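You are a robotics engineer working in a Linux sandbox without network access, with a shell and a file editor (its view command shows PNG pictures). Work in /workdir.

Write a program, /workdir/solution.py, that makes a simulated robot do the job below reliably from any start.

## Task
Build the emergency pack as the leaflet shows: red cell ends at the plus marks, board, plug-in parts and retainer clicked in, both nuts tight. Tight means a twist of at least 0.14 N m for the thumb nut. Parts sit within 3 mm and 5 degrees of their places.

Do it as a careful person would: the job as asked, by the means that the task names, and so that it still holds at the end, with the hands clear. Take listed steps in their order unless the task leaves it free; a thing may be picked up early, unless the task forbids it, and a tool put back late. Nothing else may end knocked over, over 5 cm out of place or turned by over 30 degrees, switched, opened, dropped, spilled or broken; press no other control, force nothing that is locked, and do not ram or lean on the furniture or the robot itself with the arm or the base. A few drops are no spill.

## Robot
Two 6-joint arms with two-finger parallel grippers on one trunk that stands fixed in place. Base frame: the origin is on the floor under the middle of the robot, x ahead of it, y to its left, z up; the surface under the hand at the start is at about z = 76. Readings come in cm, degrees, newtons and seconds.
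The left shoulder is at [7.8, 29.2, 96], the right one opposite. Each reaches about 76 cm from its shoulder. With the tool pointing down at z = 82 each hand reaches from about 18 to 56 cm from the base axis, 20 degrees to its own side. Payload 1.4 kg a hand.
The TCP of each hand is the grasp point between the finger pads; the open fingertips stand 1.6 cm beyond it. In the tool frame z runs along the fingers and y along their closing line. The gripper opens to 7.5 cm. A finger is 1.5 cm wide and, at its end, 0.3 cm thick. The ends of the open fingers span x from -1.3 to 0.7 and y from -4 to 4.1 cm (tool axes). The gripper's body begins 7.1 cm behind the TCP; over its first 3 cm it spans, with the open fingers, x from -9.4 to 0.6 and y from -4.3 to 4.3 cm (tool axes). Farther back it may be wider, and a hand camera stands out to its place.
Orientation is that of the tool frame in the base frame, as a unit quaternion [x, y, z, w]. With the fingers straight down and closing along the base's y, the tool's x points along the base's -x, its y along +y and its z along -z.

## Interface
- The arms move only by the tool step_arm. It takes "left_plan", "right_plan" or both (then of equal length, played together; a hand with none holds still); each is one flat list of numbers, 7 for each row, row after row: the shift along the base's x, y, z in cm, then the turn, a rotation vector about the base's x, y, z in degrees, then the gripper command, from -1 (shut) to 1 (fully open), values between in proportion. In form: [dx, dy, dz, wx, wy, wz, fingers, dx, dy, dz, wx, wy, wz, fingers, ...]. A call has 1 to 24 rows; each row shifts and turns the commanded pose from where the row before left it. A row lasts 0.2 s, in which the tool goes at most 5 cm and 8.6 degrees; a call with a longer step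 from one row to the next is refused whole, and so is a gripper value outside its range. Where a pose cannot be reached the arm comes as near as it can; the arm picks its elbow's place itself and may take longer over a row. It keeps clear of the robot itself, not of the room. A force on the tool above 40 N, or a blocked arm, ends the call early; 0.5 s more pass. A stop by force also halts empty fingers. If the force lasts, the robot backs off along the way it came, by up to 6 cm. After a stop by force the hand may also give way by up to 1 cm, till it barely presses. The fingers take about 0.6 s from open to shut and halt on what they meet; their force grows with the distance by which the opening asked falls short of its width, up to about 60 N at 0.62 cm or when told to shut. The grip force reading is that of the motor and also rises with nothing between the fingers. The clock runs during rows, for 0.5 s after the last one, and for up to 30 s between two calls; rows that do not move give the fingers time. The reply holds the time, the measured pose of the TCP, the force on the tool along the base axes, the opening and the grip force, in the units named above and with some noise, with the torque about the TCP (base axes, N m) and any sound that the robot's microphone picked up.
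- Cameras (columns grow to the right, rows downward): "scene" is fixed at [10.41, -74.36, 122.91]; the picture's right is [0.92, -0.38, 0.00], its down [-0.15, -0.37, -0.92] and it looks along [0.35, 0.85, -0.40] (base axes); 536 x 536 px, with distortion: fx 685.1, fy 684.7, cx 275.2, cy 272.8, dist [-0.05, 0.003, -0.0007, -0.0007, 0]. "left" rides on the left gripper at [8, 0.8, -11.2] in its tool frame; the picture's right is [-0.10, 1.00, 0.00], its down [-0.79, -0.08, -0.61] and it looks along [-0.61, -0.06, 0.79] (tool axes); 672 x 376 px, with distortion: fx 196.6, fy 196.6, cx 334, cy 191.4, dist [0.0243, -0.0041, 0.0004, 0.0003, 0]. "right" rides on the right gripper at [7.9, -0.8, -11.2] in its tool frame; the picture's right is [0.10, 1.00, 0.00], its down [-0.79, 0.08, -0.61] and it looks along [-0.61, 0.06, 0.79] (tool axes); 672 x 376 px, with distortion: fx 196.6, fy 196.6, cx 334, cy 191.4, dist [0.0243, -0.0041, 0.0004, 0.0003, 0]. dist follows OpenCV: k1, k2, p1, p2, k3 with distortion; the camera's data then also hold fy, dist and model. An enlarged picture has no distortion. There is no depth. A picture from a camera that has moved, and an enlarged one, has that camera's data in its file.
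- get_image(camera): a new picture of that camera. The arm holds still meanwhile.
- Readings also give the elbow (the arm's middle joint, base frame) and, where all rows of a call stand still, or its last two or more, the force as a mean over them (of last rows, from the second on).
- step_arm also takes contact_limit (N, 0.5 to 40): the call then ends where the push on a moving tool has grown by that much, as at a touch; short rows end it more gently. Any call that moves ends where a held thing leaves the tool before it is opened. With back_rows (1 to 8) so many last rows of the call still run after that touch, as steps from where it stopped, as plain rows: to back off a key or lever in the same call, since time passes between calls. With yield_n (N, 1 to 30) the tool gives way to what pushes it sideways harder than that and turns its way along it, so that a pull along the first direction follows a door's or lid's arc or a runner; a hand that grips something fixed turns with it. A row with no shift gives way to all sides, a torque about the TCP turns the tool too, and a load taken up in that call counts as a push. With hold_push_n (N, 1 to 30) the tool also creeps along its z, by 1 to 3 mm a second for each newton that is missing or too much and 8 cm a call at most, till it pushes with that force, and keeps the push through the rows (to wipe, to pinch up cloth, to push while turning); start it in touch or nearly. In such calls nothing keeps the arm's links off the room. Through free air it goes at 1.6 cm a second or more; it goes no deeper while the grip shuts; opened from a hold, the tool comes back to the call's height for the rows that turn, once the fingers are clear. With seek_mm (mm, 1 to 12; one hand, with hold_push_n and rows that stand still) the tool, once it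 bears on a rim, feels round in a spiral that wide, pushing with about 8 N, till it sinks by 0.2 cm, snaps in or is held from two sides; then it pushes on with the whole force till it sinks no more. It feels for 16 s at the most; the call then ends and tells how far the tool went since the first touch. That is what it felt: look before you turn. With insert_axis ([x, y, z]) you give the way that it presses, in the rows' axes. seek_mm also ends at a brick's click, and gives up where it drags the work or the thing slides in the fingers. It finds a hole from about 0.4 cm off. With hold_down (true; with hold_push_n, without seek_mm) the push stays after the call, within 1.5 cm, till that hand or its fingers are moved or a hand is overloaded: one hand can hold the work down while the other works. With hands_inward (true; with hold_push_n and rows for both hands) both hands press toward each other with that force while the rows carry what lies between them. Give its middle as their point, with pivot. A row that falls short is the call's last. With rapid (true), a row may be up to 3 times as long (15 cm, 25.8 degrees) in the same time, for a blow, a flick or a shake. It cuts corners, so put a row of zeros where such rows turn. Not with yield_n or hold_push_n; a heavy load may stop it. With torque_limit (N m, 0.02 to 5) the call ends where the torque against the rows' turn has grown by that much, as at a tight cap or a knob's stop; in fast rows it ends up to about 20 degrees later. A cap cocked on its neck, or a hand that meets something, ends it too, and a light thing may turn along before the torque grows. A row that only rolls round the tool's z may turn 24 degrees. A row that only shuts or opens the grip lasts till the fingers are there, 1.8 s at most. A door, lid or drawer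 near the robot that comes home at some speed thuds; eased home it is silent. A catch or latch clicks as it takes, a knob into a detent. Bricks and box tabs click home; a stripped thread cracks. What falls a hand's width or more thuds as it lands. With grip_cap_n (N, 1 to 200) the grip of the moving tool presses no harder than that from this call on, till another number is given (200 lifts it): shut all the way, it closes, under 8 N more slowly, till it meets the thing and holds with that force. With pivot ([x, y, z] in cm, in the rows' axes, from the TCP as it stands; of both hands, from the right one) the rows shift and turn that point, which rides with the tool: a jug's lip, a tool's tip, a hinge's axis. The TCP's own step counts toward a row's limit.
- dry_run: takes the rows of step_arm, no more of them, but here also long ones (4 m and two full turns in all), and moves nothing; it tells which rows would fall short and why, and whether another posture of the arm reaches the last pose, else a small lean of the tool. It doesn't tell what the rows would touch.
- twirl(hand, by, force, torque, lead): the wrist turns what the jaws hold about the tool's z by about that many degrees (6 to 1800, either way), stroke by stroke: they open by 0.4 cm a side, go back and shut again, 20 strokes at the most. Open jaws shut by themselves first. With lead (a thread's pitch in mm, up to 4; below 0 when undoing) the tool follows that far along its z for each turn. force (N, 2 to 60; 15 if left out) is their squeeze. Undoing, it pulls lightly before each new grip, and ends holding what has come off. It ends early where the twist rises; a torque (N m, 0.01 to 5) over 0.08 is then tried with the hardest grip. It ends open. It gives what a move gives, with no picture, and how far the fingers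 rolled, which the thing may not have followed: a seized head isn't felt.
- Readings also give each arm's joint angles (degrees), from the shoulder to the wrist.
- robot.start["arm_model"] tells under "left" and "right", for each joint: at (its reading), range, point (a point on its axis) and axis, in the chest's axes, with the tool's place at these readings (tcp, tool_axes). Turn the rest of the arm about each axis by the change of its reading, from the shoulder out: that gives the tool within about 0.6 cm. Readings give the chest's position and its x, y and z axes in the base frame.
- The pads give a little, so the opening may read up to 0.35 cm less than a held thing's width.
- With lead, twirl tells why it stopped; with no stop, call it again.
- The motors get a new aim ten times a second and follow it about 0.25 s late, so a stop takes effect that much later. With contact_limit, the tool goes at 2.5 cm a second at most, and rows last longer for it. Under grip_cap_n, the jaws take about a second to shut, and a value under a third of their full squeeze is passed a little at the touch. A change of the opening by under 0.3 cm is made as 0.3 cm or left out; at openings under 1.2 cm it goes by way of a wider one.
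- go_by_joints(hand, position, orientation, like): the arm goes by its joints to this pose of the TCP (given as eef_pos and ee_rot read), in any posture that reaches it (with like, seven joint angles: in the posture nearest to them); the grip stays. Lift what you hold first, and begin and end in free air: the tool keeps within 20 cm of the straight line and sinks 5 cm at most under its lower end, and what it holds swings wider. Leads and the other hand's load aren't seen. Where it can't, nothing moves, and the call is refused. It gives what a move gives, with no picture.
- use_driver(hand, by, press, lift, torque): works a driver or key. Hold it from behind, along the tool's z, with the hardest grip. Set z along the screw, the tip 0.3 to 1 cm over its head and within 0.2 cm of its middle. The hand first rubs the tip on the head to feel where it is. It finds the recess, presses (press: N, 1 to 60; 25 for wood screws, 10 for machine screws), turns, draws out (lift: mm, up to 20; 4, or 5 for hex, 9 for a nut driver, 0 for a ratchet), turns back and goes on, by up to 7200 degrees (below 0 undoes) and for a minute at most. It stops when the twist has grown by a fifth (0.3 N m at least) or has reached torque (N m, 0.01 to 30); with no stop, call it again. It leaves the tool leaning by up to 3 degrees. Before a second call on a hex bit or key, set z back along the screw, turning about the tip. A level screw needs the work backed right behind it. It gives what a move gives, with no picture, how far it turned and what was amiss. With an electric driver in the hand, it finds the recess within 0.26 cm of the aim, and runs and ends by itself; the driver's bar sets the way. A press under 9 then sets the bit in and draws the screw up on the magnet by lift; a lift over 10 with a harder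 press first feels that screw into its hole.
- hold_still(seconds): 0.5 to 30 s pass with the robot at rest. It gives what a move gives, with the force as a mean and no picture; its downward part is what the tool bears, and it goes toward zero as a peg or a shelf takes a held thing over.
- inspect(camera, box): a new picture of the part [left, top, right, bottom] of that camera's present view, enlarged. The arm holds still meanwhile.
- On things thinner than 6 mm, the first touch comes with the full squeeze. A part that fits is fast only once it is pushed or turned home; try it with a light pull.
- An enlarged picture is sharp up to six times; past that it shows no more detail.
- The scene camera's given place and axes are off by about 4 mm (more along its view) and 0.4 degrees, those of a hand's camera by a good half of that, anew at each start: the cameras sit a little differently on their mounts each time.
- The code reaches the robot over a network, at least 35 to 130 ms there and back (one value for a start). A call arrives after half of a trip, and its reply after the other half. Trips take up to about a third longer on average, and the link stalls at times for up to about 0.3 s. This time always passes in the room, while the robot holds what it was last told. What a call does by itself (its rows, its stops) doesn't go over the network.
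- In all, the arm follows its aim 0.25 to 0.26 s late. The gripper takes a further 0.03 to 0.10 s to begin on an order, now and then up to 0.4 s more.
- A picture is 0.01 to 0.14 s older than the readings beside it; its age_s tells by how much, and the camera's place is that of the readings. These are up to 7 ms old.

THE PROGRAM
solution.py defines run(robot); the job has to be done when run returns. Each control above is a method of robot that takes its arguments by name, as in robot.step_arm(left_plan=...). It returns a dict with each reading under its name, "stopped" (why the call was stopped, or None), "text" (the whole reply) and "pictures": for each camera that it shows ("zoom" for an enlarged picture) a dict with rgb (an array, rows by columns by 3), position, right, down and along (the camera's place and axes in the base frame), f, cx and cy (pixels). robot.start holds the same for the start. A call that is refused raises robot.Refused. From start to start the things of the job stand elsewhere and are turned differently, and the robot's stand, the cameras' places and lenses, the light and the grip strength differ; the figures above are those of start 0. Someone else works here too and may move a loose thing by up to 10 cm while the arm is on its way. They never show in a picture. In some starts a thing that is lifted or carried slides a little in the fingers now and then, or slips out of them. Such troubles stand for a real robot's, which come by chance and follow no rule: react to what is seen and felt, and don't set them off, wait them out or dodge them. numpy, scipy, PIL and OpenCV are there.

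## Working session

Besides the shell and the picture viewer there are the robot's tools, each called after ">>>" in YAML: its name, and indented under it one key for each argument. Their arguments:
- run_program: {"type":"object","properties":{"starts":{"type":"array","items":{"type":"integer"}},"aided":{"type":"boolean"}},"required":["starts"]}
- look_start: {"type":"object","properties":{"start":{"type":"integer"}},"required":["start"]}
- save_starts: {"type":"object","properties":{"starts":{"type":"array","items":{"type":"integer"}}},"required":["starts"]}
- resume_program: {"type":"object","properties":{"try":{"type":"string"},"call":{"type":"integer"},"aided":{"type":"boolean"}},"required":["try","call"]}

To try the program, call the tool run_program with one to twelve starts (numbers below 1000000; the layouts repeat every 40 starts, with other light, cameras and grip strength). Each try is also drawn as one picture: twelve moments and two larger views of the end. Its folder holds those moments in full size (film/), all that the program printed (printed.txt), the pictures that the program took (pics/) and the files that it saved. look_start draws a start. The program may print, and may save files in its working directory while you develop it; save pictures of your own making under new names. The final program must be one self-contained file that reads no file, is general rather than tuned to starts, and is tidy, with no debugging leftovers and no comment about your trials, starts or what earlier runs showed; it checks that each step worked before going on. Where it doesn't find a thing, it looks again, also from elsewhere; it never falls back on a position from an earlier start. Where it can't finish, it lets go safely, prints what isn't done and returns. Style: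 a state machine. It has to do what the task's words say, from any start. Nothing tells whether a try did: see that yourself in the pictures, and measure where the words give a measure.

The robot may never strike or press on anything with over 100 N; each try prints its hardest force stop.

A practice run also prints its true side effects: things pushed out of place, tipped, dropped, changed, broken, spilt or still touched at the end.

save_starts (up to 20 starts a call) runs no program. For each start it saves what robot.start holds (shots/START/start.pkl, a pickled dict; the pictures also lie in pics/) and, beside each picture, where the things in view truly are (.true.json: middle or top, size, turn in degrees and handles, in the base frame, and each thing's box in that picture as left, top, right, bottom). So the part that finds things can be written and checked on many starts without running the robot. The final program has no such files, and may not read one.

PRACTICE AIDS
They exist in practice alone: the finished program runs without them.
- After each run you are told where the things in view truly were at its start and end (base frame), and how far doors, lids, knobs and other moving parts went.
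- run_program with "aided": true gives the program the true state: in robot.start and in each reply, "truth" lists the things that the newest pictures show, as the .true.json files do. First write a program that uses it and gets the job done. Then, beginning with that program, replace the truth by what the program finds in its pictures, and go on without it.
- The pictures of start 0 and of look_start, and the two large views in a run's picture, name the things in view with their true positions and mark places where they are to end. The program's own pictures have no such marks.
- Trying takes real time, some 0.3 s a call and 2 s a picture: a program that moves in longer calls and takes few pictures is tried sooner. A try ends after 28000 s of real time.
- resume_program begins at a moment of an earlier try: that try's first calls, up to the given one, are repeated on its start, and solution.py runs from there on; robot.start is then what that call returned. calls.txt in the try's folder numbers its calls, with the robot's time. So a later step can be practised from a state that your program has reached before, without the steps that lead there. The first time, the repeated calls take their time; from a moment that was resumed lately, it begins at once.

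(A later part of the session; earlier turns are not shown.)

```bash
cd /workdir && cat src/d_vision.py src/f_parts.py
```

```text
# ------------------------------------------------------------------ vision

def fill(image, pixels, value):
    """Fill the outline of some pixels."""
    corners = np.round(np.clip(pixels, -30000, 30000) * 16).astype(np.int32)
    cv2.fillConvexPoly(image, cv2.convexHull(corners), float(value), cv2.LINE_8, 4)


class View:
    """A picture without distortion, with the pose of its camera (x right, y down, z ahead)."""

    def __init__(self, picture, camera):
        self.rgb = picture["rgb"]
        self.f, self.centre = float(picture["f"]), np.array([picture["cx"], picture["cy"]], float) - 0.5
        self.size = np.array(self.rgb.shape[1::-1])
        self.camera = camera
        self.smooth = cv2.GaussianBlur(self.rgb.astype(np.float32), (0, 0), 0.8)
        self.screens = []        # shapes in front of the scene: (shape, pose in the camera's frame, margin)
        self.own_screens = 0     # how many of them belong to the hand
        self.posture = None      # the arm's side, joint readings and play
        self.table = None        # the table's colour as this camera shows it
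        self._slopes, self._tints = {}, None

    def pixels(self, points):
        """Pixels of points given in the camera's frame."""
        return points[..., :2] / np.maximum(points[..., 2:], 0.1) * self.f + self.centre

    def project(self, points):
        return self.pixels(apply(inv(self.camera), points))

    def ray(self, pixels):
        flat = (np.asarray(pixels, float) - self.centre) / self.f
        return np.concatenate([flat, np.ones_like(flat[..., :1])], -1) @ self.camera[:3, :3].T

    def on_plane(self, pixels, z):
        ray, eye = self.ray(pixels), self.camera[:3, 3]
        return eye + ray * ((z - eye[2]) / np.minimum(ray[..., 2:], -1e-3))

    def within(self, pixels, border=3):
        return ((pixels > border) & (pixels < self.size - 1 - border)).all(-1)

    def screened(self, points):
        """Which points, in the camera's frame, lie behind the fingers or what they hold."""
        hidden = np.zeros(len(points), bool)
        for shape, T, margin in self.screens:
            back = inv(T)
            hidden |= shape.hides(apply(back, points), back[:3, 3], margin)
        return hidden

    def clear(self):
        """A mask of the pixels that the hand leaves free."""
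        mask = np.ones(self.rgb.shape[:2], np.uint8)
        for shape, T, _ in self.screens[:self.own_screens]:
            for corners, _ in shape.solids:
                fill(mask, self.pixels(apply(T, corners)), 0)
        return cv2.erode(mask, np.ones((5, 5), np.uint8))

    def scale(self, point):
        """Pixels to the centimetre at a point."""
        return self.f / max(apply(inv(self.camera), point)[2], 1.0)

    def tints(self):
        """Lightness, warmth (red against blue) and greenness, as logarithms of the ratios to the table's."""
        if self._tints is None:
            red, green, blue = np.log((self.smooth + 8) / np.float32(self.table + 8)).transpose(2, 0, 1)
            self._tints = (red + green + blue) / 3, red - blue, green - (red + blue) / 2
        return self._tints

    def colours(self, pixels):
        pixels = np.asarray(pixels, np.float32)
        grid = pixels.reshape(-1, pixels.shape[-2], 2) if pixels.ndim > 2 else pixels.reshape(-1, 1, 2)
        found = cv2.remap(self.smooth, grid, None, cv2.INTER_LINEAR, borderMode=cv2.BORDER_REPLICATE)
        return found.reshape(pixels.shape[:-1] + (3,))

    def slopes(self, slack):
        """For eight directions, how much of an edge lies within about `slack` pixels (0 to 1)."""
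        slack = max(1, int(round(slack)))
        if slack not in self._slopes:
            level = self.smooth.mean(2) + 25.0
            gx, gy = (cv2.Sobel(self.smooth, cv2.CV_32F, *d, ksize=3) / 8 for d in ((1, 0), (0, 1)))
            xx, xy, yy = (gx * gx).mean(2), (gx * gy).mean(2), (gy * gy).mean(2)
            strength = np.sqrt(xx + yy) / level
            strength = strength ** 2 / (strength ** 2 + EDGE_CONTRAST ** 2)
            direction = 0.5 * np.arctan2(2 * xy, xx - yy)
            disc = cv2.getStructuringElement(cv2.MORPH_ELLIPSE, (slack // 2 * 2 + 1,) * 2)
            maps = []
            for k in range(8):
                along = strength * np.cos(direction - k * math.pi / 8) ** 8
                maps.append(cv2.GaussianBlur(cv2.dilate(along.astype(np.float32), disc), (0, 0), 0.5 * slack))
            self._slopes[slack] = np.array(maps)
        return self._slopes[slack]


EDGE_CONTRAST = 0.015
EDGE_BLUR = 3.5
SIZE_DOUBT = 0.02


def visible_edges(shape, T, view, spacing=6.0, most=900):
    """Points on the edges of a shape at pose T that the view shows, about `spacing` pixels apart."""
    M = inv(view.camera) @ T
    eye = inv(M)[:3, 3]
    distance = np.linalg.norm(shape.corners() - eye, axis=1)
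    index, fraction = shape.samples(eye, spacing * 0.5 * (distance.min() + distance.mean()) / view.f)
    points = shape.points(index, fraction)[0]
    seen = apply(M, points)
    keep = np.flatnonzero((seen[:, 2] > 1) & view.within(view.pixels(seen)))
    keep = keep[::1 + len(keep) // (2 * most)]
    keep = keep[~shape.hides(points[keep], eye)]
    keep = keep[~view.screened(seen[keep])]
    return index[keep], fraction[keep]


def distinct(pixels, normals, ranks, spacing):
    """Which edge points have no stronger edge running so close that the two blur into one."""
    first, second = cKDTree(pixels).query_pairs(0.6 * spacing + EDGE_BLUR, output_type="ndarray").T
    apart = pixels[second] - pixels[first]
    across = np.abs((apart * normals[first]).sum(1))
    merged = (np.abs((normals[first] * normals[second]).sum(1)) > 0.9) & (across < EDGE_BLUR)
    merged &= np.linalg.norm(apart, axis=1) ** 2 - across ** 2 < (0.6 * spacing) ** 2
    keep = np.ones(len(pixels), bool)
    keep[first[merged & (ranks[first] < ranks[second] - 0.1)]] = False
    keep[second[merged & (ranks[second] < ranks[first] - 0.1)]] = False
    return keep


def edge_points(shape, T, view, spacing=6.0, most=900):
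    """The distinct edge points of a shape, with their pixels and normals in the view."""
    index, fraction = visible_edges(shape, T, view, spacing, most)
    points, directions = shape.points(index, fraction)
    pixels, normals = edge_pixels(points, directions, T, view)
    keep = distinct(pixels, normals, shape.ranks(index, apply(inv(T), view.camera[:3, 3])), spacing)
    return points[keep], pixels[keep], normals[keep]


def edge_pixels(points, directions, T, view):
    """Pixels of edge points, and the normals of their edges in the picture."""
    M = inv(view.camera) @ T
    pixels = view.pixels(apply(M, points))
    along = view.pixels(apply(M, points + 0.01 * directions)) - pixels
    along /= np.linalg.norm(along, axis=1)[:, None] + 1e-9
    return pixels, np.column_stack([-along[:, 1], along[:, 0]])


def edge_candidates(view, pixels, normals, reach):
    """Offsets along the normals at which the picture has an edge, and their weights."""
    steps = np.arange(-reach - 2, reach + 3, dtype=float)
    tangents = np.column_stack([normals[:, 1], -normals[:, 0]])
    line = pixels[:, None] + steps[None, :, None] * normals[:, None]
    rows = [view.colours(line + k * tangents[:, None]) for k in (-1.5, 0, 1.5)]
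    profile = sum(rows) / 3
    across = np.sqrt(((profile[:, 2:] - profile[:, :-2]) ** 2).mean(2)) / 2
    lengthwise = np.sqrt(((rows[2] - rows[0])[:, 1:-1] ** 2).mean(2)) / 3
    before, here, after = across[:, :-2], across[:, 1:-1], across[:, 2:]
    peak = (here >= before) & (here > after) & (lengthwise[:, 1:-1] < 0.6 * here)
    offsets = steps[2:-2] + 0.5 * (before - after) / np.minimum(before - 2 * here + after, -1e-6) * peak
    strength = here / (profile[:, 2:-2].mean(2) + 25.0)
    return offsets, peak * strength ** 2 / (strength ** 2 + EDGE_CONTRAST ** 2)


def nudge(T, step):
    """A pose moved by a shift and a turn in its own axes."""
    return T @ pose(step[:3], rot(step[3:]))


class Fit:
    """A pose found in pictures, the share of the edges that agree, and its information matrix."""

    def __init__(self, T, support=0.0, information=None, count=0):
        self.pose, self.support, self.information, self.count = T, support, information, count


def fit_edges(shape, T, views, spread, reaches=(8, 4, 3), prior=None):
    """Refine a pose till the shape's edges lie on those of the views.

    `spread` tells how far, along and about its own axes, it may lie from `prior`. The shape may swell a little.
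    """
    prior = T if prior is None else prior
    stiffness = np.eye(7) / SIZE_DOUBT ** 2
    stiffness[:6, :6] = np.diag(1.0 / np.square(spread)) if np.ndim(spread) == 1 else np.linalg.inv(spread)
    result, swell = Fit(T, information=stiffness[:6, :6]), 0.0
    low, high = shape.corners().min(0), shape.corners().max(0)
    for reach in reaches:
        found = []
        for view in views:
            points, pixels, normals = edge_points(shape, T, view)
            if len(points) >= 6:
                found.append((view, points, pixels, normals) + edge_candidates(view, pixels, normals, reach))
        if not found:
            return result
        for width in (0.6 * reach, 0.45 * reach, 0.33 * reach, 0.25 * reach):
            width = max(width, 0.8)
            off = inv(prior) @ T
            H, g = stiffness.copy(), -stiffness @ np.concatenate([off[:3, 3], rotvec(off), [swell]])
            agree = []
            for view, points, pixels, normals, offsets, weights in found:
                M, outward = inv(view.camera) @ T, (2 * points - low - high) / (high - low).max()
                seen = apply(M, points + swell * outward)
                errors = offsets - ((view.pixels(seen) - pixels) * normals).sum(1)[:, None]
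                merit = weights / (1 + (errors / width) ** 2) ** 2
                best = np.arange(len(points)), merit.argmax(1)
                error, weight = errors[best], merit[best]
                pull = np.column_stack([normals, -(normals * seen[:, :2]).sum(1) / seen[:, 2]])
                pull = (pull * view.f / seen[:, 2:]) @ M[:3, :3]
                J = np.column_stack([pull, np.radians(np.cross(points, pull)), (pull * outward).sum(1)])
                J[points[:, 2] >= shape.round_from, 5] = 0
                weight = weight * min(0.5, 60.0 / len(points))
                H += J.T @ (J * weight[:, None])
                g += J.T @ (weight * error)
                agree.append(weights[best] * np.exp(-0.5 * (error / 1.5) ** 2))
            step = np.linalg.solve(H, g)
            T, swell = nudge(T, step[:6]), swell + step[6]
        agree = np.concatenate(agree)
        result = Fit(T, float(agree.mean()), H[:6, :6] - np.outer(H[6, :6], H[6, :6]) / H[6, 6], len(agree))
        result.swell = swell
    return result


def search_edges(shape, poses, view, reach, slack=3.0, keep=3, axes=(X, Y)):
    """The best of the given poses, with their scores; each is tried with shifts of up to `reach` along two axes."""
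    maps = view.slopes(slack)
    ranked = []
    for T in poses:
        points, pixels, normals = edge_points(shape, T, view, 8.0, 200)
        if len(points) < 6:
            continue
        bins = np.round(np.arctan2(normals[:, 1], normals[:, 0]) * 8 / math.pi).astype(int) % 8
        placed = apply(T, points)
        first, second = (view.project(placed + 0.1 * axis) * 10 - pixels * 10 for axis in axes)
        step = max(0.9 * slack / np.median(np.maximum(np.hypot(*first.T), np.hypot(*second.T))), reach / 30)
        line = np.arange(-math.ceil(reach / step), math.ceil(reach / step) + 1) * step
        shifts = grid(line, line)
        shifts = shifts[np.hypot(*shifts.T) <= reach + step / 2]
        at = pixels + shifts[:, :1, None] * first + shifts[:, 1:, None] * second
        u, v = (np.clip(at[..., k] + 0.5, 0, view.size[k] - 1).astype(np.int32) for k in (0, 1))
        scores = maps[bins, v, u].mean(1)
        best = scores.argmax()
        ranked.append((float(scores[best]), shifted(T, shifts[best] @ np.array(axes))))
    ranked.sort(key=lambda item: -item[0])
    return ranked[:keep]


def across_sight(view, point):
    """Two axes square to the line of sight to a point."""
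    sight = unit(point - view.camera[:3, 3])
    first = unit(np.cross(view.camera[:3, 1], sight))
    return first, np.cross(sight, first)


def find_shape(shape, T, view, spread, reach):
    """The best fit of a shape to a picture, within about `reach` of pose T."""
    axes = across_sight(view, apply(T, shape.corners().mean(0)))
    slack = max(3.0, reach * view.scale(T[:3, 3]) / 12)
    starts = [T] + [start for _, start in search_edges(shape, [T], view, reach, slack, 1, axes)]
    fits = [fit_edges(shape, start, [view], spread, (int(3 * slack), int(2 * slack), 4, 3), T) for start in starts]
    return max(fits, key=lambda fit: fit.support)


def spread_about(T, centre, shifts, turns, axes=np.eye(3)):
    """Covariance, in the own axes of pose T, of shifts along given axes and turns about them at `centre`."""
    R = T[:3, :3]
    J = np.zeros((6, 6))
    J[:3, :3] = J[3:, 3:] = R.T @ axes
    J[:3, 3:] = R.T @ np.radians(np.cross(axes.T, T[:3, 3] - centre)).T
    return J @ np.diag(np.square(np.append(shifts * np.ones(3), turns * np.ones(3)))) @ J.T


# ------------------------------------------------------------------- parts

def finger_points():
    """Points on the rims of both fingers: x, z, side, share of the spare opening, and thickness."""
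    points = []
    for z in (1.6, 1.35, 1.1, 0.8, 0.5, 0.2, -0.2, -0.6, -1.1, -1.6, -2.2, -2.9, -3.6, -4.3, -5.0, -5.8):
        back, front, _, outer = (np.interp(-z, -FINGER[:, 0], FINGER[:, k]) for k in range(1, 5))
        back = min(back, np.interp(-z, [-1.6, 5.8], [0.0, -9.5]))
        for x in np.linspace(back, front, 4 if z == 1.6 else 2):
            points += [(x, z, side, share, share * outer) for side in (-1, 1) for share in (0, 0.5, 1)]
    return np.array(points).T


FINGER_POINTS = finger_points()
BODY_POINTS = np.vstack([grid([-9.4, 0.6], np.linspace(-4.3, 4.3, 6), [-7.1, -10.1, -14]),
                         grid(np.linspace(-7.9, -0.9, 5), [-4.3, 4.3], [-7.1]),
                         grid([-8.5, -0.5], [-4, 0, 4], [-18, -22]), grid([3, 5.5], [-1, 1], [-12]),
                         grid([-1.3, 1.3], [-2.1, 0, 2.1], [-2.2, 0.6]) @ ry(37.7) + [7.95, 0, -11.22]])


def place_fingers(widths, spare):
    """Finger points in the tool frame, as they sweep from `widths` to `spare` more on each side."""
    x, z, side, share, thickness = FINGER_POINTS
    y = side * (np.asarray(widths, float)[..., None] / 2 + share * spare + thickness)
    return np.stack(np.broadcast_arrays(x, y, z), -1)


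def carried(poses, points):
    """Points given in the frames of an array of poses."""
    return points @ poses[:, :3, :3].transpose(0, 2, 1) + poses[:, None, :3, 3]


class Kind:
    """What a sort of thing is like: how it can lie, its symmetry and where it can be pinched."""

    def __init__(self, name, rests, others=(), turns=(0,), spin=None, pinches=()):
        self.name, self.shape = name, SHAPES[name]
        self.rests = list(rests)                      # rotations in which it may be put down
        self.lies = self.rests + list(others)         # and in which it may be found
        self.turns = [pose(rotation=rz(a)) for a in turns]
        self.spin = spin                              # of a round thing: its axis, and one across it
        self.pinches = pinches                        # point, closing axis, width, depths, cost
        self.corners = self.shape.corners()
        low, high = self.corners.min(0), self.corners.max(0)
        self.centre, self.radius = (low + high) / 2, float(np.linalg.norm(high - low) / 2)
        self.hull = grid(*[np.linspace(a, b, 2 + int((b - a) / 1.5)) for a, b in zip(low, high)])
        self._grasps = None

    def lying(self, rotation, place, floor=TABLE_Z):
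        """Its pose when it lies so turned, with its middle over `place`."""
        middle = rotation @ self.centre
        return pose([place[0] - middle[0], place[1] - middle[1], floor - (self.corners @ rotation[2]).min()], rotation)

    def turn_between(self, A, B):
        """The angle between two poses, leaving out turns that make no difference."""
        if self.name in ("cell", "nut"):
            return angle_between(A[:3, :3] @ self.spin[0], B[:3, :3] @ self.spin[0])
        return min(np.linalg.norm(gap(A, B @ turn)[1]) for turn in self.turns)

    def squared(self, T, across=None):
        """The pose of a round thing, spun till its cross axis is level or lies along `across`."""
        if self.spin is None:
            return T
        axis, cross = (T[:3, :3] @ v for v in self.spin)
        if across is None and abs(axis[2]) > 0.8:
            return T
        wanted = np.cross(axis, Z) if across is None else across
        angle = math.degrees(math.atan2(np.cross(cross, wanted) @ axis, cross @ wanted))
        angle = angle if across is None else wrap(2 * angle) / 2
        return T @ pose(rotation=rot(self.spin[0] * angle))

    def grasps(self):
        """Tool poses in the thing's frame, with their widths and costs."""
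        if self._grasps is None:
            found = []
            for point, axis, width, depths, cost in self.pinches:
                first = unit(np.cross(axis, Z)) if abs(axis[2]) < 0.9 else X
                for angle, sign, depth in itertools.product(range(0, 360, 5), (-1, 1), depths):
                    z, y = rot(axis * angle) @ first, sign * axis
                    if self.rests[1:] or self.lies[1:] or self.spin or z[2] < -0.55:
                        R = np.column_stack([np.cross(y, z), y, z])
                        tip = [0.0 if self.name == "nut" else 0.085, 0.0, 1.6 - depth]
                        found.append((pose(point - R @ tip, R), width, cost + max(depths) - depth))
            poses, widths, costs = (np.array(column) for column in zip(*found))
            hand = np.concatenate([place_fingers(widths + 0.26, 0.3),
                                   np.broadcast_to(BODY_POINTS, (len(poses),) + BODY_POINTS.shape)], 1)
            free = np.array([self.shape.depth_inside(p).max() < -0.08 for p in carried(poses, hand)])
            self._grasps = poses[free], widths[free], costs[free]
        return self._grasps


def all_kinds():
    level, on_head = np.eye(3), rx(180)
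    wide, narrow = [ry(90), ry(-90)], [rx(90), rx(-90)]
    around = [rz(a) @ X for a in range(0, 180, 30)]
    kinds = [Kind("rest", [level], turns=(0, 180)), Kind("block", [level])]
    for name, (_, half_x, half_y) in PLUGS.items():
        if name == "button":
            pinches = [((0, 0, z), axis, 1.1, depths, cost) for axis in (X, Y)
                       for z, depths, cost in ((2.0, (0.0, 0.2, 0.35), 0.0), (2.7, (0.3,), 0.2))]
            pinches.append(((0, 0, 1.7), Z, 3.4, (0.0, 0.3), 1.5))
            kinds.append(Kind(name, [level] + wide, [on_head], range(0, 360, 90), (Z, Y), pinches))
        else:
            pinches = [((0, 0, 1.35), Y, 2 * half_y + 0.4, (0.0, 0.15, 0.3), 0.0),
                       ((0, 0, 1.35), X, 2 * half_x + 0.4, (0.0, 0.3), 0.0), ((0, 0, 1.0), Z, 2.0, (0.0, 0.3), 1.0)]
            kinds.append(Kind(name, [level] + wide, [narrow[0], on_head], (0, 180), None, pinches))
    pinches = [((0, 0, 2.5), X, 3.6, (0.0, 0.15, 0.3), 0.0), ((0, 0, 2.5), Y, 1.04, (0.3,), 0.0),
               ((0, 0, 0.85), X, 3.2, (0.0, 0.35), 0.5), ((0, 0, 2.29), Z, 1.22, (0.3,), 1.5)]
    kinds.append(Kind("retainer", [level] + narrow, [on_head], (0, 180), None, pinches))
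    pinches = [((0, 0, 0), X, 2 * CELL_RADIUS, (0.22, 0.45), 0.0), ((0, 0, 0), Y, 5.1, (0.1, 0.4), 1.0)]
    kinds.append(Kind("cell", [level], [], (0,), (Y, X), pinches))
    pinches = [((0, 0, 0.8), axis, 2.16, (0.2, 0.5), 0.0) for axis in around] + [((0, 0, 0.65), Z, 1.3, (0.4,), 1.0)]
    kinds.append(Kind("nut", [level], [wide[0]], range(0, 360, 30), (Z, Y), pinches))
    pinches = [((-0.8, 0, 1.5), axis, 2.2, (0.1, 0.4, 0.8), 0.0) for axis in (X, Y)]
    kinds.append(Kind("board", [level], pinches=pinches))
    pinches = [((x, 0, 1.5), Y, 5.8, (0.3, 0.9), 0.15 * abs(x)) for x in range(-8, 9, 4)]
    kinds.append(Kind("cover", [level], pinches=pinches))
    pinches = [((x, 0, 0.7), Y, 5.8, (0.1, 0.5), 0.1 * abs(x)) for x in range(-8, 9, 4)]
    pinches += [((k * POST_X, 0, 2.8), axis, 1.1, (0.5,), 2.0) for k in (-1, 1) for axis in around]
    kinds.append(Kind("case", [level], pinches=pinches))
    return {kind.name: kind for kind in kinds}


KINDS = all_kinds()
FIXTURES = ("rest", "block")


class Thing:
    """A thing on the bench. A part has a seat: its pose, when fitted, in the frame of its host."""

    def __init__(self, name, kind, host=None, seat=None):
        self.name, self.kind = name, KINDS[kind]
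        self.host, self.seat = host, seat
        self.seen = None         # its pose when last seen loose; None while it is lost
        self.missing = False     # whether the search for it was given up
        self.fitted = False
        self.in_hand = None      # its pose in the tool frame while it is held
        self.gripped = None      # and that pose as it followed from the grip

    @property
    def pose(self):
        return self.home if self.fitted else self.seen

    def move(self, T):
        """Note a new pose; a fitted part takes its host along."""
        if self.fitted:
            self.host.move(T @ inv(self.seat))
        else:
            self.seen = T

    @property
    def middle(self):
        return apply(self.pose, self.kind.centre)

    @property
    def home(self):
        return self.host.pose @ self.seat


def all_things():
    """The case, its parts in the leaflet's order, and the fixtures."""
    case = Thing("case", "case")
    board = Thing("board", "board", case, pose([BOARD_X, 0, BOARD_Z]))
    things = [case, board] + [Thing(name, name, board, pose([x, 0, 0.3])) for name, (x, _, _) in PLUGS.items()]
    things += [Thing(f"cell {k + 1}", "cell", case, pose([x, 0, 0.4 + CELL_RADIUS])) for k, x in enumerate(CELL_XS)]
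    things += [Thing("retainer", "retainer", case, pose([CELL_BAY_X, 0, 0.2])),
               Thing("cover", "cover", case, pose([0, 0, 1.3]))]
    things += [Thing(f"nut {k + 1}", "nut", case, pose([x, 0, 3.9])) for k, x in enumerate((POST_X, -POST_X))]
    return {thing.name: thing for thing in things + [Thing("rest", "rest"), Thing("block", "block")]}
```

```bash
cd /workdir && cat src/g_planning.py src/h_calibration.py src/j_bench.py
```

```text
# ---------------------------------------------------------------- planning

CHART_LOW, CHART_CELLS, CHART_STEP = np.array([0.0, -75.0]), (1000, 1500), 0.1
TRUNK_X, TRUNK_Y = 15.0, 45.0
NEVER = 1e6
TRANSFER_COST = 3.0


def chart_cells(points):
    cells = ((points[..., :2] - CHART_LOW) / CHART_STEP + 0.5).astype(np.int32)
    return np.clip(cells[..., 0], 0, CHART_CELLS[0] - 1), np.clip(cells[..., 1], 0, CHART_CELLS[1] - 1)


def paint(chart, points, value):
    """Fill the outline of some points on a chart of the table."""
    fill(chart, (points[:, 1::-1] - CHART_LOW[::-1]) / CHART_STEP, value)


class Ground:
    """The heights of all that stands on the table, and the free room between."""

    def __init__(self, solids, table, reserved=None):
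        self.heights = np.full(CHART_CELLS, TABLE_Z, np.float32)
        for corners in sorted(solids, key=lambda c: c[:, 2].max()):
            paint(self.heights, corners, corners[:, 2].max())
        paint(self.heights, rectangle(0, TRUNK_X, -TRUNK_Y, TRUNK_Y, 0), 130.0)
        self.near, self.wide = (cv2.dilate(self.heights, np.ones((k, k), np.uint8)) for k in (7, 21))
        free = ((self.heights <= TABLE_Z) & table).astype(np.uint8)
        if reserved is not None:
            paint(free, reserved, 0)
        self.room = cv2.distanceTransform(free, cv2.DIST_L2, 5) * CHART_STEP

    @staticmethod
    def above(chart, points):
        """The least height of each set of points over a chart."""
        return (points[..., 2] - chart[chart_cells(points)]).min(-1)

    def hand_cost(self, tools, widths, spare=0.22):
        """What speaks against each of these tool poses for a grip: NEVER where the hand would touch."""
        costs = np.zeros(len(tools))
        for first in range(0, len(tools), 4000):
            part = slice(first, first + 4000)
            T = tools[part].astype(np.float32)
            body = carried(T, BODY_POINTS.astype(np.float32))
            over = self.above(self.wide, body)
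            tight = self.above(self.heights, carried(T, place_fingers(widths[part], spare + 0.05).astype(np.float32)))
            loose = self.above(self.near, carried(T, place_fingers(widths[part], spare + 0.3).astype(np.float32)))
            costs[part] = (NEVER * ((tight < 0.07) | (over < 0.4)) + 1.5 * (loose < 0.07) + np.maximum(1.2 - over, 0)
                           + 0.3 * np.maximum(21 - np.minimum(body[..., 0].min(1), T[:, 0, 3] - 2), 0))
        return costs


def reach_cost(arm, ground, tools):
    """What speaks against each of these tool poses for an arm: NEVER where it can't get there and back up."""
    raised = tools.copy()
    raised[:, 2, 3] += 2.5
    room = np.full(len(tools), 99.0)
    for T in (raised, tools):
        q = inverse(arm.side, T) - arm.kinematics.errors[:6]
        room = np.minimum(room, np.nan_to_num(np.minimum(q - JOINT_LOW, JOINT_HIGH - q).min(-1), nan=-99.0))
    azimuth, pitch = np.radians(np.nan_to_num([SIDE[arm.side] * q[:, 0], q[:, 1:4].sum(1)]))
    axis = np.column_stack([np.cos(pitch) * np.cos(azimuth), np.cos(pitch) * np.sin(azimuth), -np.sin(pitch)])
    motor = carried(tools, -WRIST_TO_TCP[None]) - axis[:, None] * np.array([[0], [4.5], [9]]) - 4 * Z
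    return NEVER * ((room < 2.5) | (ground.above(ground.wide, motor) < 0.5)) + (np.maximum(16 - room, 0) / 10) ** 2


def grip_costs(arms, ground, tools, widths, most_lean=57.0):
    """The cost of each tool pose for each arm."""
    lean = np.degrees(np.arccos(np.clip(-tools[:, 2, 2], -1, 1)))
    costs = np.full((len(arms), len(tools)), NEVER)
    tried = np.flatnonzero((lean < most_lean) & (np.abs(tools[:, 2, 1]) < 0.45))
    reach = np.array([reach_cost(arm, ground, tools[tried]) for arm in arms])
    reached = reach.min(0) < NEVER
    tried = tried[reached]
    costs[:, tried] = (reach[:, reached] + ground.hand_cost(tools[tried], widths[tried])
                       + 1.5 * (lean[tried] / most_lean) ** 4 + 0.01 * lean[tried] + 4 * np.abs(tools[tried, 2, 1]))
    return costs


def radius_cost(side, places, best=38.0):
    radius = np.linalg.norm(places[..., :2] - arm_base(side)[:2], axis=-1)
    return (np.maximum(radius - best, 0) / 5) ** 2 + (np.maximum(28 - radius, 0) / 4) ** 2


def free_places(thing, ground):
    """Poses in which a thing could be put down, for either arm or for both, and their costs."""
    kind, spots = thing.kind, grid(np.arange(22, 62, 2.0), np.arange(-56, 57, 2.0))
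    left, right = (radius_cost(side, spots) for side in SIDE)
    detour = 0.02 * np.linalg.norm(spots - thing.middle[:2], axis=1) + 0.4 * np.maximum(27 - spots[:, 0], 0)
    poses, costs = [], []
    for rest, yaw in itertools.product(kind.rests, range(0, 360, 30)):
        R = rz(yaw) @ rest
        room = ground.room[chart_cells(spots[:, None] + ((kind.hull - kind.centre) @ R.T)[:, :2])].min(1)
        cost = NEVER * (room < 1.2) + 0.25 * np.maximum(7 - room, 0) + np.maximum(2.5 - room, 0) + detour
        chosen = set()
        for reach in (left, right, 0.5 * (left + right)):
            best = (cost + reach).argmin()
            chosen |= {best, (cost + reach + NEVER * (np.linalg.norm(spots - spots[best], axis=1) < 9)).argmin()}
        poses += [kind.lying(R, spots[k]) for k in chosen if cost[k] < NEVER]
        costs += [0.5 * cost[k] for k in chosen if cost[k] < NEVER]
    return np.array(poses).reshape(-1, 4, 4), np.array(costs)


class Plan:
    """The cheapest way to bring a thing to one of its goals, if need be by putting it down in between."""

    def __init__(self, thing, arms, ground, goals, goal_lean):
        self.thing, self.arms, self.ground = thing, arms, ground
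        self.grasps, self.widths, self.grasp_costs = thing.kind.grasps()
        self.places, self.place_costs = free_places(thing, ground)
        self.goal_lean = goal_lean
        if goals is None:
            self.values, self.goals = self.place_costs, np.empty((0, 4, 4))
            self.to_go = (self.costs(self.places) + self.values[:, None, None]).min(0, initial=NEVER)
            return
        self.goals = np.array(goals)
        self.to_go = self.costs(self.goals, goal_lean).min(0)
        between = self.costs(self.places)
        for _ in range(3):
            again = (between + self.to_go + self.grasp_costs).min((1, 2), initial=NEVER)
            self.values = again + self.place_costs + TRANSFER_COST
            self.to_go = np.minimum(self.to_go, (between + self.values[:, None, None]).min(0, initial=NEVER))

    def costs(self, places, most_lean=57.0):
        """Costs by place, arm and grasp."""
        tools = (places[:, None] @ self.grasps).reshape(-1, 4, 4)
        costs = grip_costs(self.arms, self.ground, tools, np.tile(self.widths, len(places)), most_lean)
        return costs.reshape(len(self.arms), len(places), len(self.grasps)).transpose(1, 0, 2)

    def picks(self):
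        """Ways to pick the thing up where it lies, best first: cost, arm, tool pose and width."""
        here = self.thing.kind.squared(self.thing.pose)
        costs = self.costs(here[None])[0] + self.grasp_costs + self.to_go
        order = zip(*np.unravel_index(np.argsort(costs, axis=None), costs.shape))
        return [(costs[a, k], self.arms[a], here @ self.grasps[k], self.widths[k])
                for a, k in order if costs[a, k] < NEVER]

    def destinations(self, arm):
        """Where to take the thing as it sits in this hand, best first: cost, pose, and whether it is a goal."""
        kind, held = self.thing.kind, self.thing.in_hand
        spun = inv(held) @ kind.squared(held, Y)
        found = []
        for places, values, lean, final in ((self.goals, 0.0, self.goal_lean + 5, True),
                                            (self.places @ inv(spun), self.values, 60.0, False)):
            tools = pose(0.12 * Z) @ places @ inv(held)
            costs = grip_costs([arm], self.ground, tools, np.full(len(tools), arm.opening), lean)[0] + values
            found += [(cost, place, final) for cost, place in zip(costs, places) if cost < NEVER]
        return sorted(found, key=lambda item: item[0])


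def hand_points(arm):
    """Points all over a hand and what it holds, in the tool frame."""
    points = [BODY_POINTS, place_fingers(max(arm.opening, arm.grip), 0)[::3]]
    if arm.load is not None:
        points.append(apply(arm.load.in_hand, arm.load.kind.hull))
    return np.vstack(points)


def raised_reading(arm, T, height):
    """Joint readings for a pose raised by `height`, or for the nearest that the arm can take."""
    inward = np.append(unit(arm_base(arm.side)[:2] - T[:2, 3]), 0)
    for back in np.arange(0, 20, 0.5):
        q = arm.kinematics.reading(shifted(T, height * Z + back * inward), arm.play)
        if not np.isnan(q).any() and q[2] > JOINT_LOW[2] + min(1 + height, 12):
            return np.clip(q, JOINT_LOW + 1, JOINT_HIGH - 1)
    raise Trouble("a pose lies out of reach")


def find_route(arm, ground, goal):
    """Joint readings that lead up, across and down to a tool pose, clear of all on the table."""
    points = hand_points(arm)
    start = arm.pose
    least = [max(1.2 - ground.above(ground.wide, apply(T, points)), 0) for T in (start, goal)]
    for extra in (0, 1.5, 3, 5, 8, 11, 15):
        level = max(start[2, 3] + least[0], goal[2, 3] + least[1]) if extra > 3 else 0
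        legs = []
        for T, need in zip((start, goal), least):
            height = min(max(need, level - T[2, 3]) + extra, 22.0)
            legs.append([raised_reading(arm, T, h) for h in np.linspace(0, height, 1 + math.ceil(height / 2.5))])
        first, last = legs[0][-1], legs[1][-1]
        for corner in ([], [np.append(first[0], last[1:])], [np.append(last[0], first[1:])]):
            stops = [first] + corner + [last]
            tools = np.array([arm.kinematics.tool(q, arm.play) for a, b in zip(stops, stops[1:])
                              for q in np.linspace(a, b, 3 + int(np.abs(b - a).max() / 1.5))])
            if ground.above(ground.wide, carried(tools, points)).min() > 1.0:
                yield legs[0][1:] + corner + legs[1][:0:-1] + [arm.reading_for(goal)]


# ------------------------------------------------------------- calibration

SIGHT_NOISE = np.diag(np.square([0.03, 0.03, 0.03, 0.12, 0.08, 0.08]))


def find_seat(view, opening):
    """The pose of a hand's camera in its tool frame, from a picture of the fingers; None if they don't show."""
    shape, screens = fingers_shape(opening), view.screens
    view.screens, tool = [], view.camera @ screens[0][1]
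    _, start = search_edges(shape, [tool], view, 0.9, 5, 1, across_sight(view, tool[:3, 3]))[0]
    fit = fit_edges(shape, start, [view], [0.2] * 3 + [0.25] * 3, (10, 8, 5, 3), tool)
    view.screens = screens
    return inv(fit.pose) @ view.camera if fit.support > 0.7 else None


class Calibration:
    """Finds both arms' errors from pictures of things that lie flat on the table."""

    def __init__(self, kinematics):
        self.kinematics = kinematics
        self.marks = {}          # name: pose
        self.sightings = {}      # (view, name): pose in the camera's frame, weights
        self.covariance = None

    def camera(self, posture):
        side, q, play = posture
        return self.kinematics[side].tool(q, play) @ self.kinematics[side].mount

    def slopes(self, posture, name, T):
        """How the pose at which a mark appears changes, in its own axes, with all the unknowns."""
        side, q, play = posture
        kinematics = self.kinematics[side]
        points, axes, tool = arm_frames(side, q + kinematics.drift(q, play))
        camera, T = tool @ kinematics.mount, inv(kinematics.base(q)) @ T
        points = np.vstack([points, [camera[:3, 3]] * 3, [arm_base(side)] * 2])
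        axes = np.vstack([axes, camera[:3, :3].T, X, Y])
        turns = np.hstack([np.radians(np.cross(axes, T[:3, 3] - points)) @ T[:3, :3], axes @ T[:3, :3]]).T
        shifts = np.vstack([T[:3, :3].T @ np.vstack([axes[6:], Z, kinematics.outward(q)]).T, np.zeros((3, 7))])
        J = np.zeros((6, 48 + 3 * len(self.marks)))
        first, mark = 24 * list(SIDE).index(side), 48 + 3 * list(self.marks).index(name)
        J[:, first:first + 24] = np.hstack([turns[:, :6], turns[:, :6] * gravity_torques(side, q), shifts[:, :3],
                                            turns[:, 6:9], shifts[:, 3:6], turns[:, 9:], shifts[:, 6:]])
        J[[0, 1, 5], [mark, mark + 1, mark + 2]] = -1
        return J

    def add(self, view, name, fit):
        self.marks.setdefault(name, pose([*fit.pose[:2, 3], TABLE_Z], rz(heading(fit.pose[:, 0]))))
        weights = np.linalg.cholesky(np.linalg.inv(np.linalg.inv(fit.information) + SIGHT_NOISE)).T
        self.sightings[view, name] = inv(view.camera) @ fit.pose, weights

    def solve(self):
        """Fit the errors and the marks to the sightings; tells how far each sighting stays off, in sigmas."""
        stiffness = np.concatenate([Kinematics.SPREAD, Kinematics.SPREAD, np.full(3 * len(self.marks), 50.0)]) ** -2
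        for tolerance in (300, 50, 15, 6, 4, 4):
            H = np.diag(stiffness)
            g = -stiffness * np.concatenate([self.kinematics[side].errors - Kinematics.USUAL for side in SIDE]
                                            + [np.zeros(3 * len(self.marks))])
            misses = {}
            for (view, name), (seen, weights) in self.sightings.items():
                T = self.camera(view.posture) @ seen
                off = inv(self.marks[name]) @ T
                J, error = weights @ self.slopes(view.posture, name, T), weights @ np.append(off[:3, 3], rotvec(off))
                misses[view, name] = np.linalg.norm(error)
                trust = 1 / (1 + (misses[view, name] / tolerance) ** 2)
                H += trust * J.T @ J
                g -= trust * J.T @ error
            self.covariance = np.linalg.inv(H)
            step = self.covariance @ g
            for k, side in enumerate(SIDE):
                self.kinematics[side].errors = self.kinematics[side].errors + step[24 * k:24 * k + 24]
            for name, (x, y, turn) in zip(self.marks, step[48:].reshape(-1, 3)):
                self.marks[name] = self.marks[name] @ pose([x, y, 0], rz(turn))
        return misses

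    def doubt(self, posture, name):
        """Covariance of the pose at which a mark will appear in this posture."""
        J = self.slopes(posture, name, self.marks[name])
        return J @ self.covariance @ J.T + SIGHT_NOISE

    def sight(self, view, name):
        """Look for a mark where it is expected, and keep the sighting if it is a good one."""
        view.camera = self.camera(view.posture)
        self.sightings.pop((view, name), None)
        shape, T = SHAPES[name], self.marks[name]
        if share_in_view(shape, T, view) < 0.7:
            return False
        doubt = 4 * self.doubt(view.posture, name)
        reach = 1.5 * math.sqrt(doubt[0, 0] + doubt[1, 1]) + 0.1
        starts = search_edges(shape, [T], view, min(reach, 3.0), 3, 1)
        fit = max((fit_edges(shape, start, [view], doubt, (8, 5, 3), T) for start in [T] + [s for _, s in starts]),
                  key=lambda found: found.support)
        fit = fit_edges(shape, fit.pose, [view], [1, 1, 1, 4, 4, 4], (3, 3))
        if fit.support > 0.6:
            self.add(view, name, fit)
        return fit.support > 0.6


def share_in_view(shape, T, view):
    """How much of the span of a shape the picture shows, clear of the hand."""
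    corners = shape.corners()
    points = apply(inv(view.camera) @ T, grid(*np.linspace(corners.min(0), corners.max(0), 4).T))
    return np.mean((points[:, 2] > 1) & view.within(view.pixels(points)) & ~view.screened(points))


# ------------------------------------------------------------------- bench

LEAFLET_HALF, LEAFLET_LEAN, LEAFLET_TOP, LEAFLET_DEPTH = 21.0, 13.4, 26.5, 19.3


class Bench:
    """What is known about the table and the things on it."""

    def __init__(self):
        self.things = all_things()
        self.case = self.things["case"]
        self.leaflet, self.leaflet_doubt = None, 4.0
        self.table = np.zeros(CHART_CELLS, bool)

    def placed(self, without=()):
        return [thing for thing in self.things.values()
                if thing.pose is not None and thing.in_hand is None and thing not in without]

    def leaflet_solids(self):
        grow = self.leaflet_doubt
        for step in np.arange(0, LEAFLET_LEAN, 0.5):
            height = LEAFLET_TOP * (step + 0.5) / LEAFLET_LEAN
            yield apply(self.leaflet, rectangle(step - grow, LEAFLET_DEPTH + grow, -LEAFLET_HALF - grow,
                                                LEAFLET_HALF + grow, height))

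    def ground(self, without=(), reserved=None, layer=0.0):
        """The heights of all but some things. A layer over the whole table stands for what may lie elsewhere."""
        solids = [apply(thing.pose, corners) for thing in self.placed(without) for corners, _ in thing.kind.shape.solids]
        if self.leaflet is not None:
            solids += self.leaflet_solids()
        if any(thing.pose is None and not thing.missing for thing in self.things.values()):
            layer = max(layer, 3.0)
        if layer:
            solids.append(rectangle(0, 100, -75, 75, TABLE_Z + layer))
        return Ground(solids, self.table, reserved)

    def family(self, thing):
        """A thing and all that is fitted to it."""
        parts = [part for part in self.things.values() if part.host is thing and part.fitted]
        return [thing] + [member for part in parts for member in self.family(part)]

    def assembly(self, thing):
        """The shape of a thing with all that is fitted to it."""
        shape, family = Shape(), self.family(thing)
        for member in family:
            shape.add(member.kind.shape, inv(thing.pose) @ member.pose)
        return shape if family[1:] else thing.kind.shape

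    def spread(self, thing, shift, turn):
        """How far a thing that has not been lifted may lie from where it was seen."""
        flat = self.flattened(thing.kind, thing.pose)[0] < 0.5 or thing.fitted
        tilt = 0.6 if flat else 5.0
        spread = spread_about(thing.pose, thing.middle, [shift, shift, 0.12 if flat else 0.2], [tilt, tilt, turn])
        if thing.kind.name == "button":
            spread[5, 5] += 25
        return spread

    def screen(self, view, points, without):
        """Tell a view which other things may hide these points."""
        eye, middle = view.camera[:3, 3], points.mean(0)
        view.screens = view.screens[:view.own_screens]
        for thing in self.placed(without):
            others = apply(thing.pose, thing.kind.hull)
            beside = np.linalg.norm(np.cross(others - eye, unit(middle - eye)), axis=1).min()
            if beside < np.linalg.norm(points - middle, axis=1).max() + 1:
                view.screens.append((thing.kind.shape, inv(view.camera) @ thing.pose, -0.03))

    def open_ground(self, top, kind, everywhere=False):
        """A mask of the places in a top view where a lost thing of this kind may be."""
        mask = np.zeros(top.rgb.shape[:2], np.uint8)
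        fill(mask, top.project(rectangle(TRUNK_X, 84, -62, 62, TABLE_Z)), 1)
        fill(mask, top.project(apply(self.leaflet, np.vstack([rectangle(-0.3, 0, -21.5, 21.5, 0),
                                                              rectangle(39, 40, -35, 35, 0)]))), 0)
        for thing in self.placed():
            fixture = thing.name in FIXTURES and kind.name not in FIXTURES
            if thing.kind is kind or not (everywhere or fixture):
                corners = apply(thing.pose, thing.kind.hull)
                fill(mask, top.project((corners[:, None] + circle(0, 0, 0.6, 0, 8)).reshape(-1, 3)), 0)
        return mask

    def floor(self, place):
        """The height of the table, or of the flat thing on it, at a place."""
        for name, height in (("block", 0.6), ("rest", 0.4)):
            thing = self.things[name]
            if thing.pose is not None and (np.abs(apply(inv(thing.pose), place)) < thing.kind.corners.max(0))[:2].all():
                return TABLE_Z + height
        return TABLE_Z

    def flattened(self, kind, T):
        """How far a pose is tilted, and the same pose made to lie flat on its floor."""
        level, middle = kind.squared(T), apply(T, kind.centre)
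        lie = max(kind.lies, key=lambda lie: lie[2] @ level[2, :3])
        R = level[:3, :3] @ lie.T
        flat = kind.lying(rz(heading([R[0, 0] + R[1, 1], R[1, 0] - R[0, 1]])) @ lie, middle, self.floor(middle))
        return angle_between(lie[2], level[2, :3]), flat @ inv(level) @ T

    def settled(self, kind, T):
        """A measured pose, made to lie flat on its floor where it nearly does."""
        tilt, flat = self.flattened(kind, T)
        sunk = apply(flat, kind.centre)[2] - apply(T, kind.centre)[2]
        return flat if tilt < min(3.5, 15 / kind.radius) and sunk > -0.3 else shifted(T, max(sunk, 0) * Z)


VIEW_TURNS = grid(range(-100, 101, 25), (-30, -15, 0, 15, 30, 45), (-22, 0, 22))
VIEW_AXES = np.array([tool_down(yaw, lean) @ rx(tilt) for yaw, lean, tilt in VIEW_TURNS])
SHUT_HAND = np.vstack([BODY_POINTS, place_fingers(0.3, 0)[::6]])


def viewpoints(arm, ground, points, distances=(18, 23, 29, 36, 45), clearance=3.0):
    """Tool poses from which the hand's camera shows these points, with the ways it then looks and the costs."""
    target, mount = points.mean(0), arm.kinematics.mount
    axes = np.repeat(rz(heading(target - arm_base(arm.side))) @ VIEW_AXES, len(distances), 0)
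    distance = np.tile(distances, len(VIEW_AXES))
    sights = axes @ mount[:3, :3] @ unit([0, -0.42, 1])
    tools = np.tile(np.eye(4), (len(axes), 1, 1))
    tools[:, :3, :3], tools[:, :3, 3] = axes, target - sights * distance[:, None] - axes @ mount[:3, 3]
    costs = reach_cost(arm, ground, tools) + 0.09 * distance + 5 * (1 + sights[:, 2])
    hand = carried(tools, SHUT_HAND)
    costs += NEVER * (ground.above(ground.wide, hand) < clearance) + 0.5 * np.maximum(21 - hand[..., 0].min(1), 0)
    cameras = tools @ mount
    seen = (points - cameras[:, None, :3, 3]) @ cameras[:, :3, :3]
    u, v = (seen[..., :2] / np.maximum(seen[..., 2:], 0.1)).transpose(2, 0, 1)
    costs += 8 * ((np.abs(u) > 1.5) | (v < -0.9) | (v > np.minimum(np.abs(u) * 1.4, 0.55) - 0.13)).mean(1)
    rays = target - sights[:, None] * np.linspace(1, 16, 30)[:, None]
    costs += 4 * (ground.above(ground.heights, rays) < 0) * (target[2] > ground.heights[chart_cells(target)])
    costs += np.nan_to_num(np.abs(inverse(arm.side, tools) - arm.q).max(1)) / 90
    usable = np.flatnonzero(costs < NEVER)
    return tools[usable], sights[usable], costs[usable]
```

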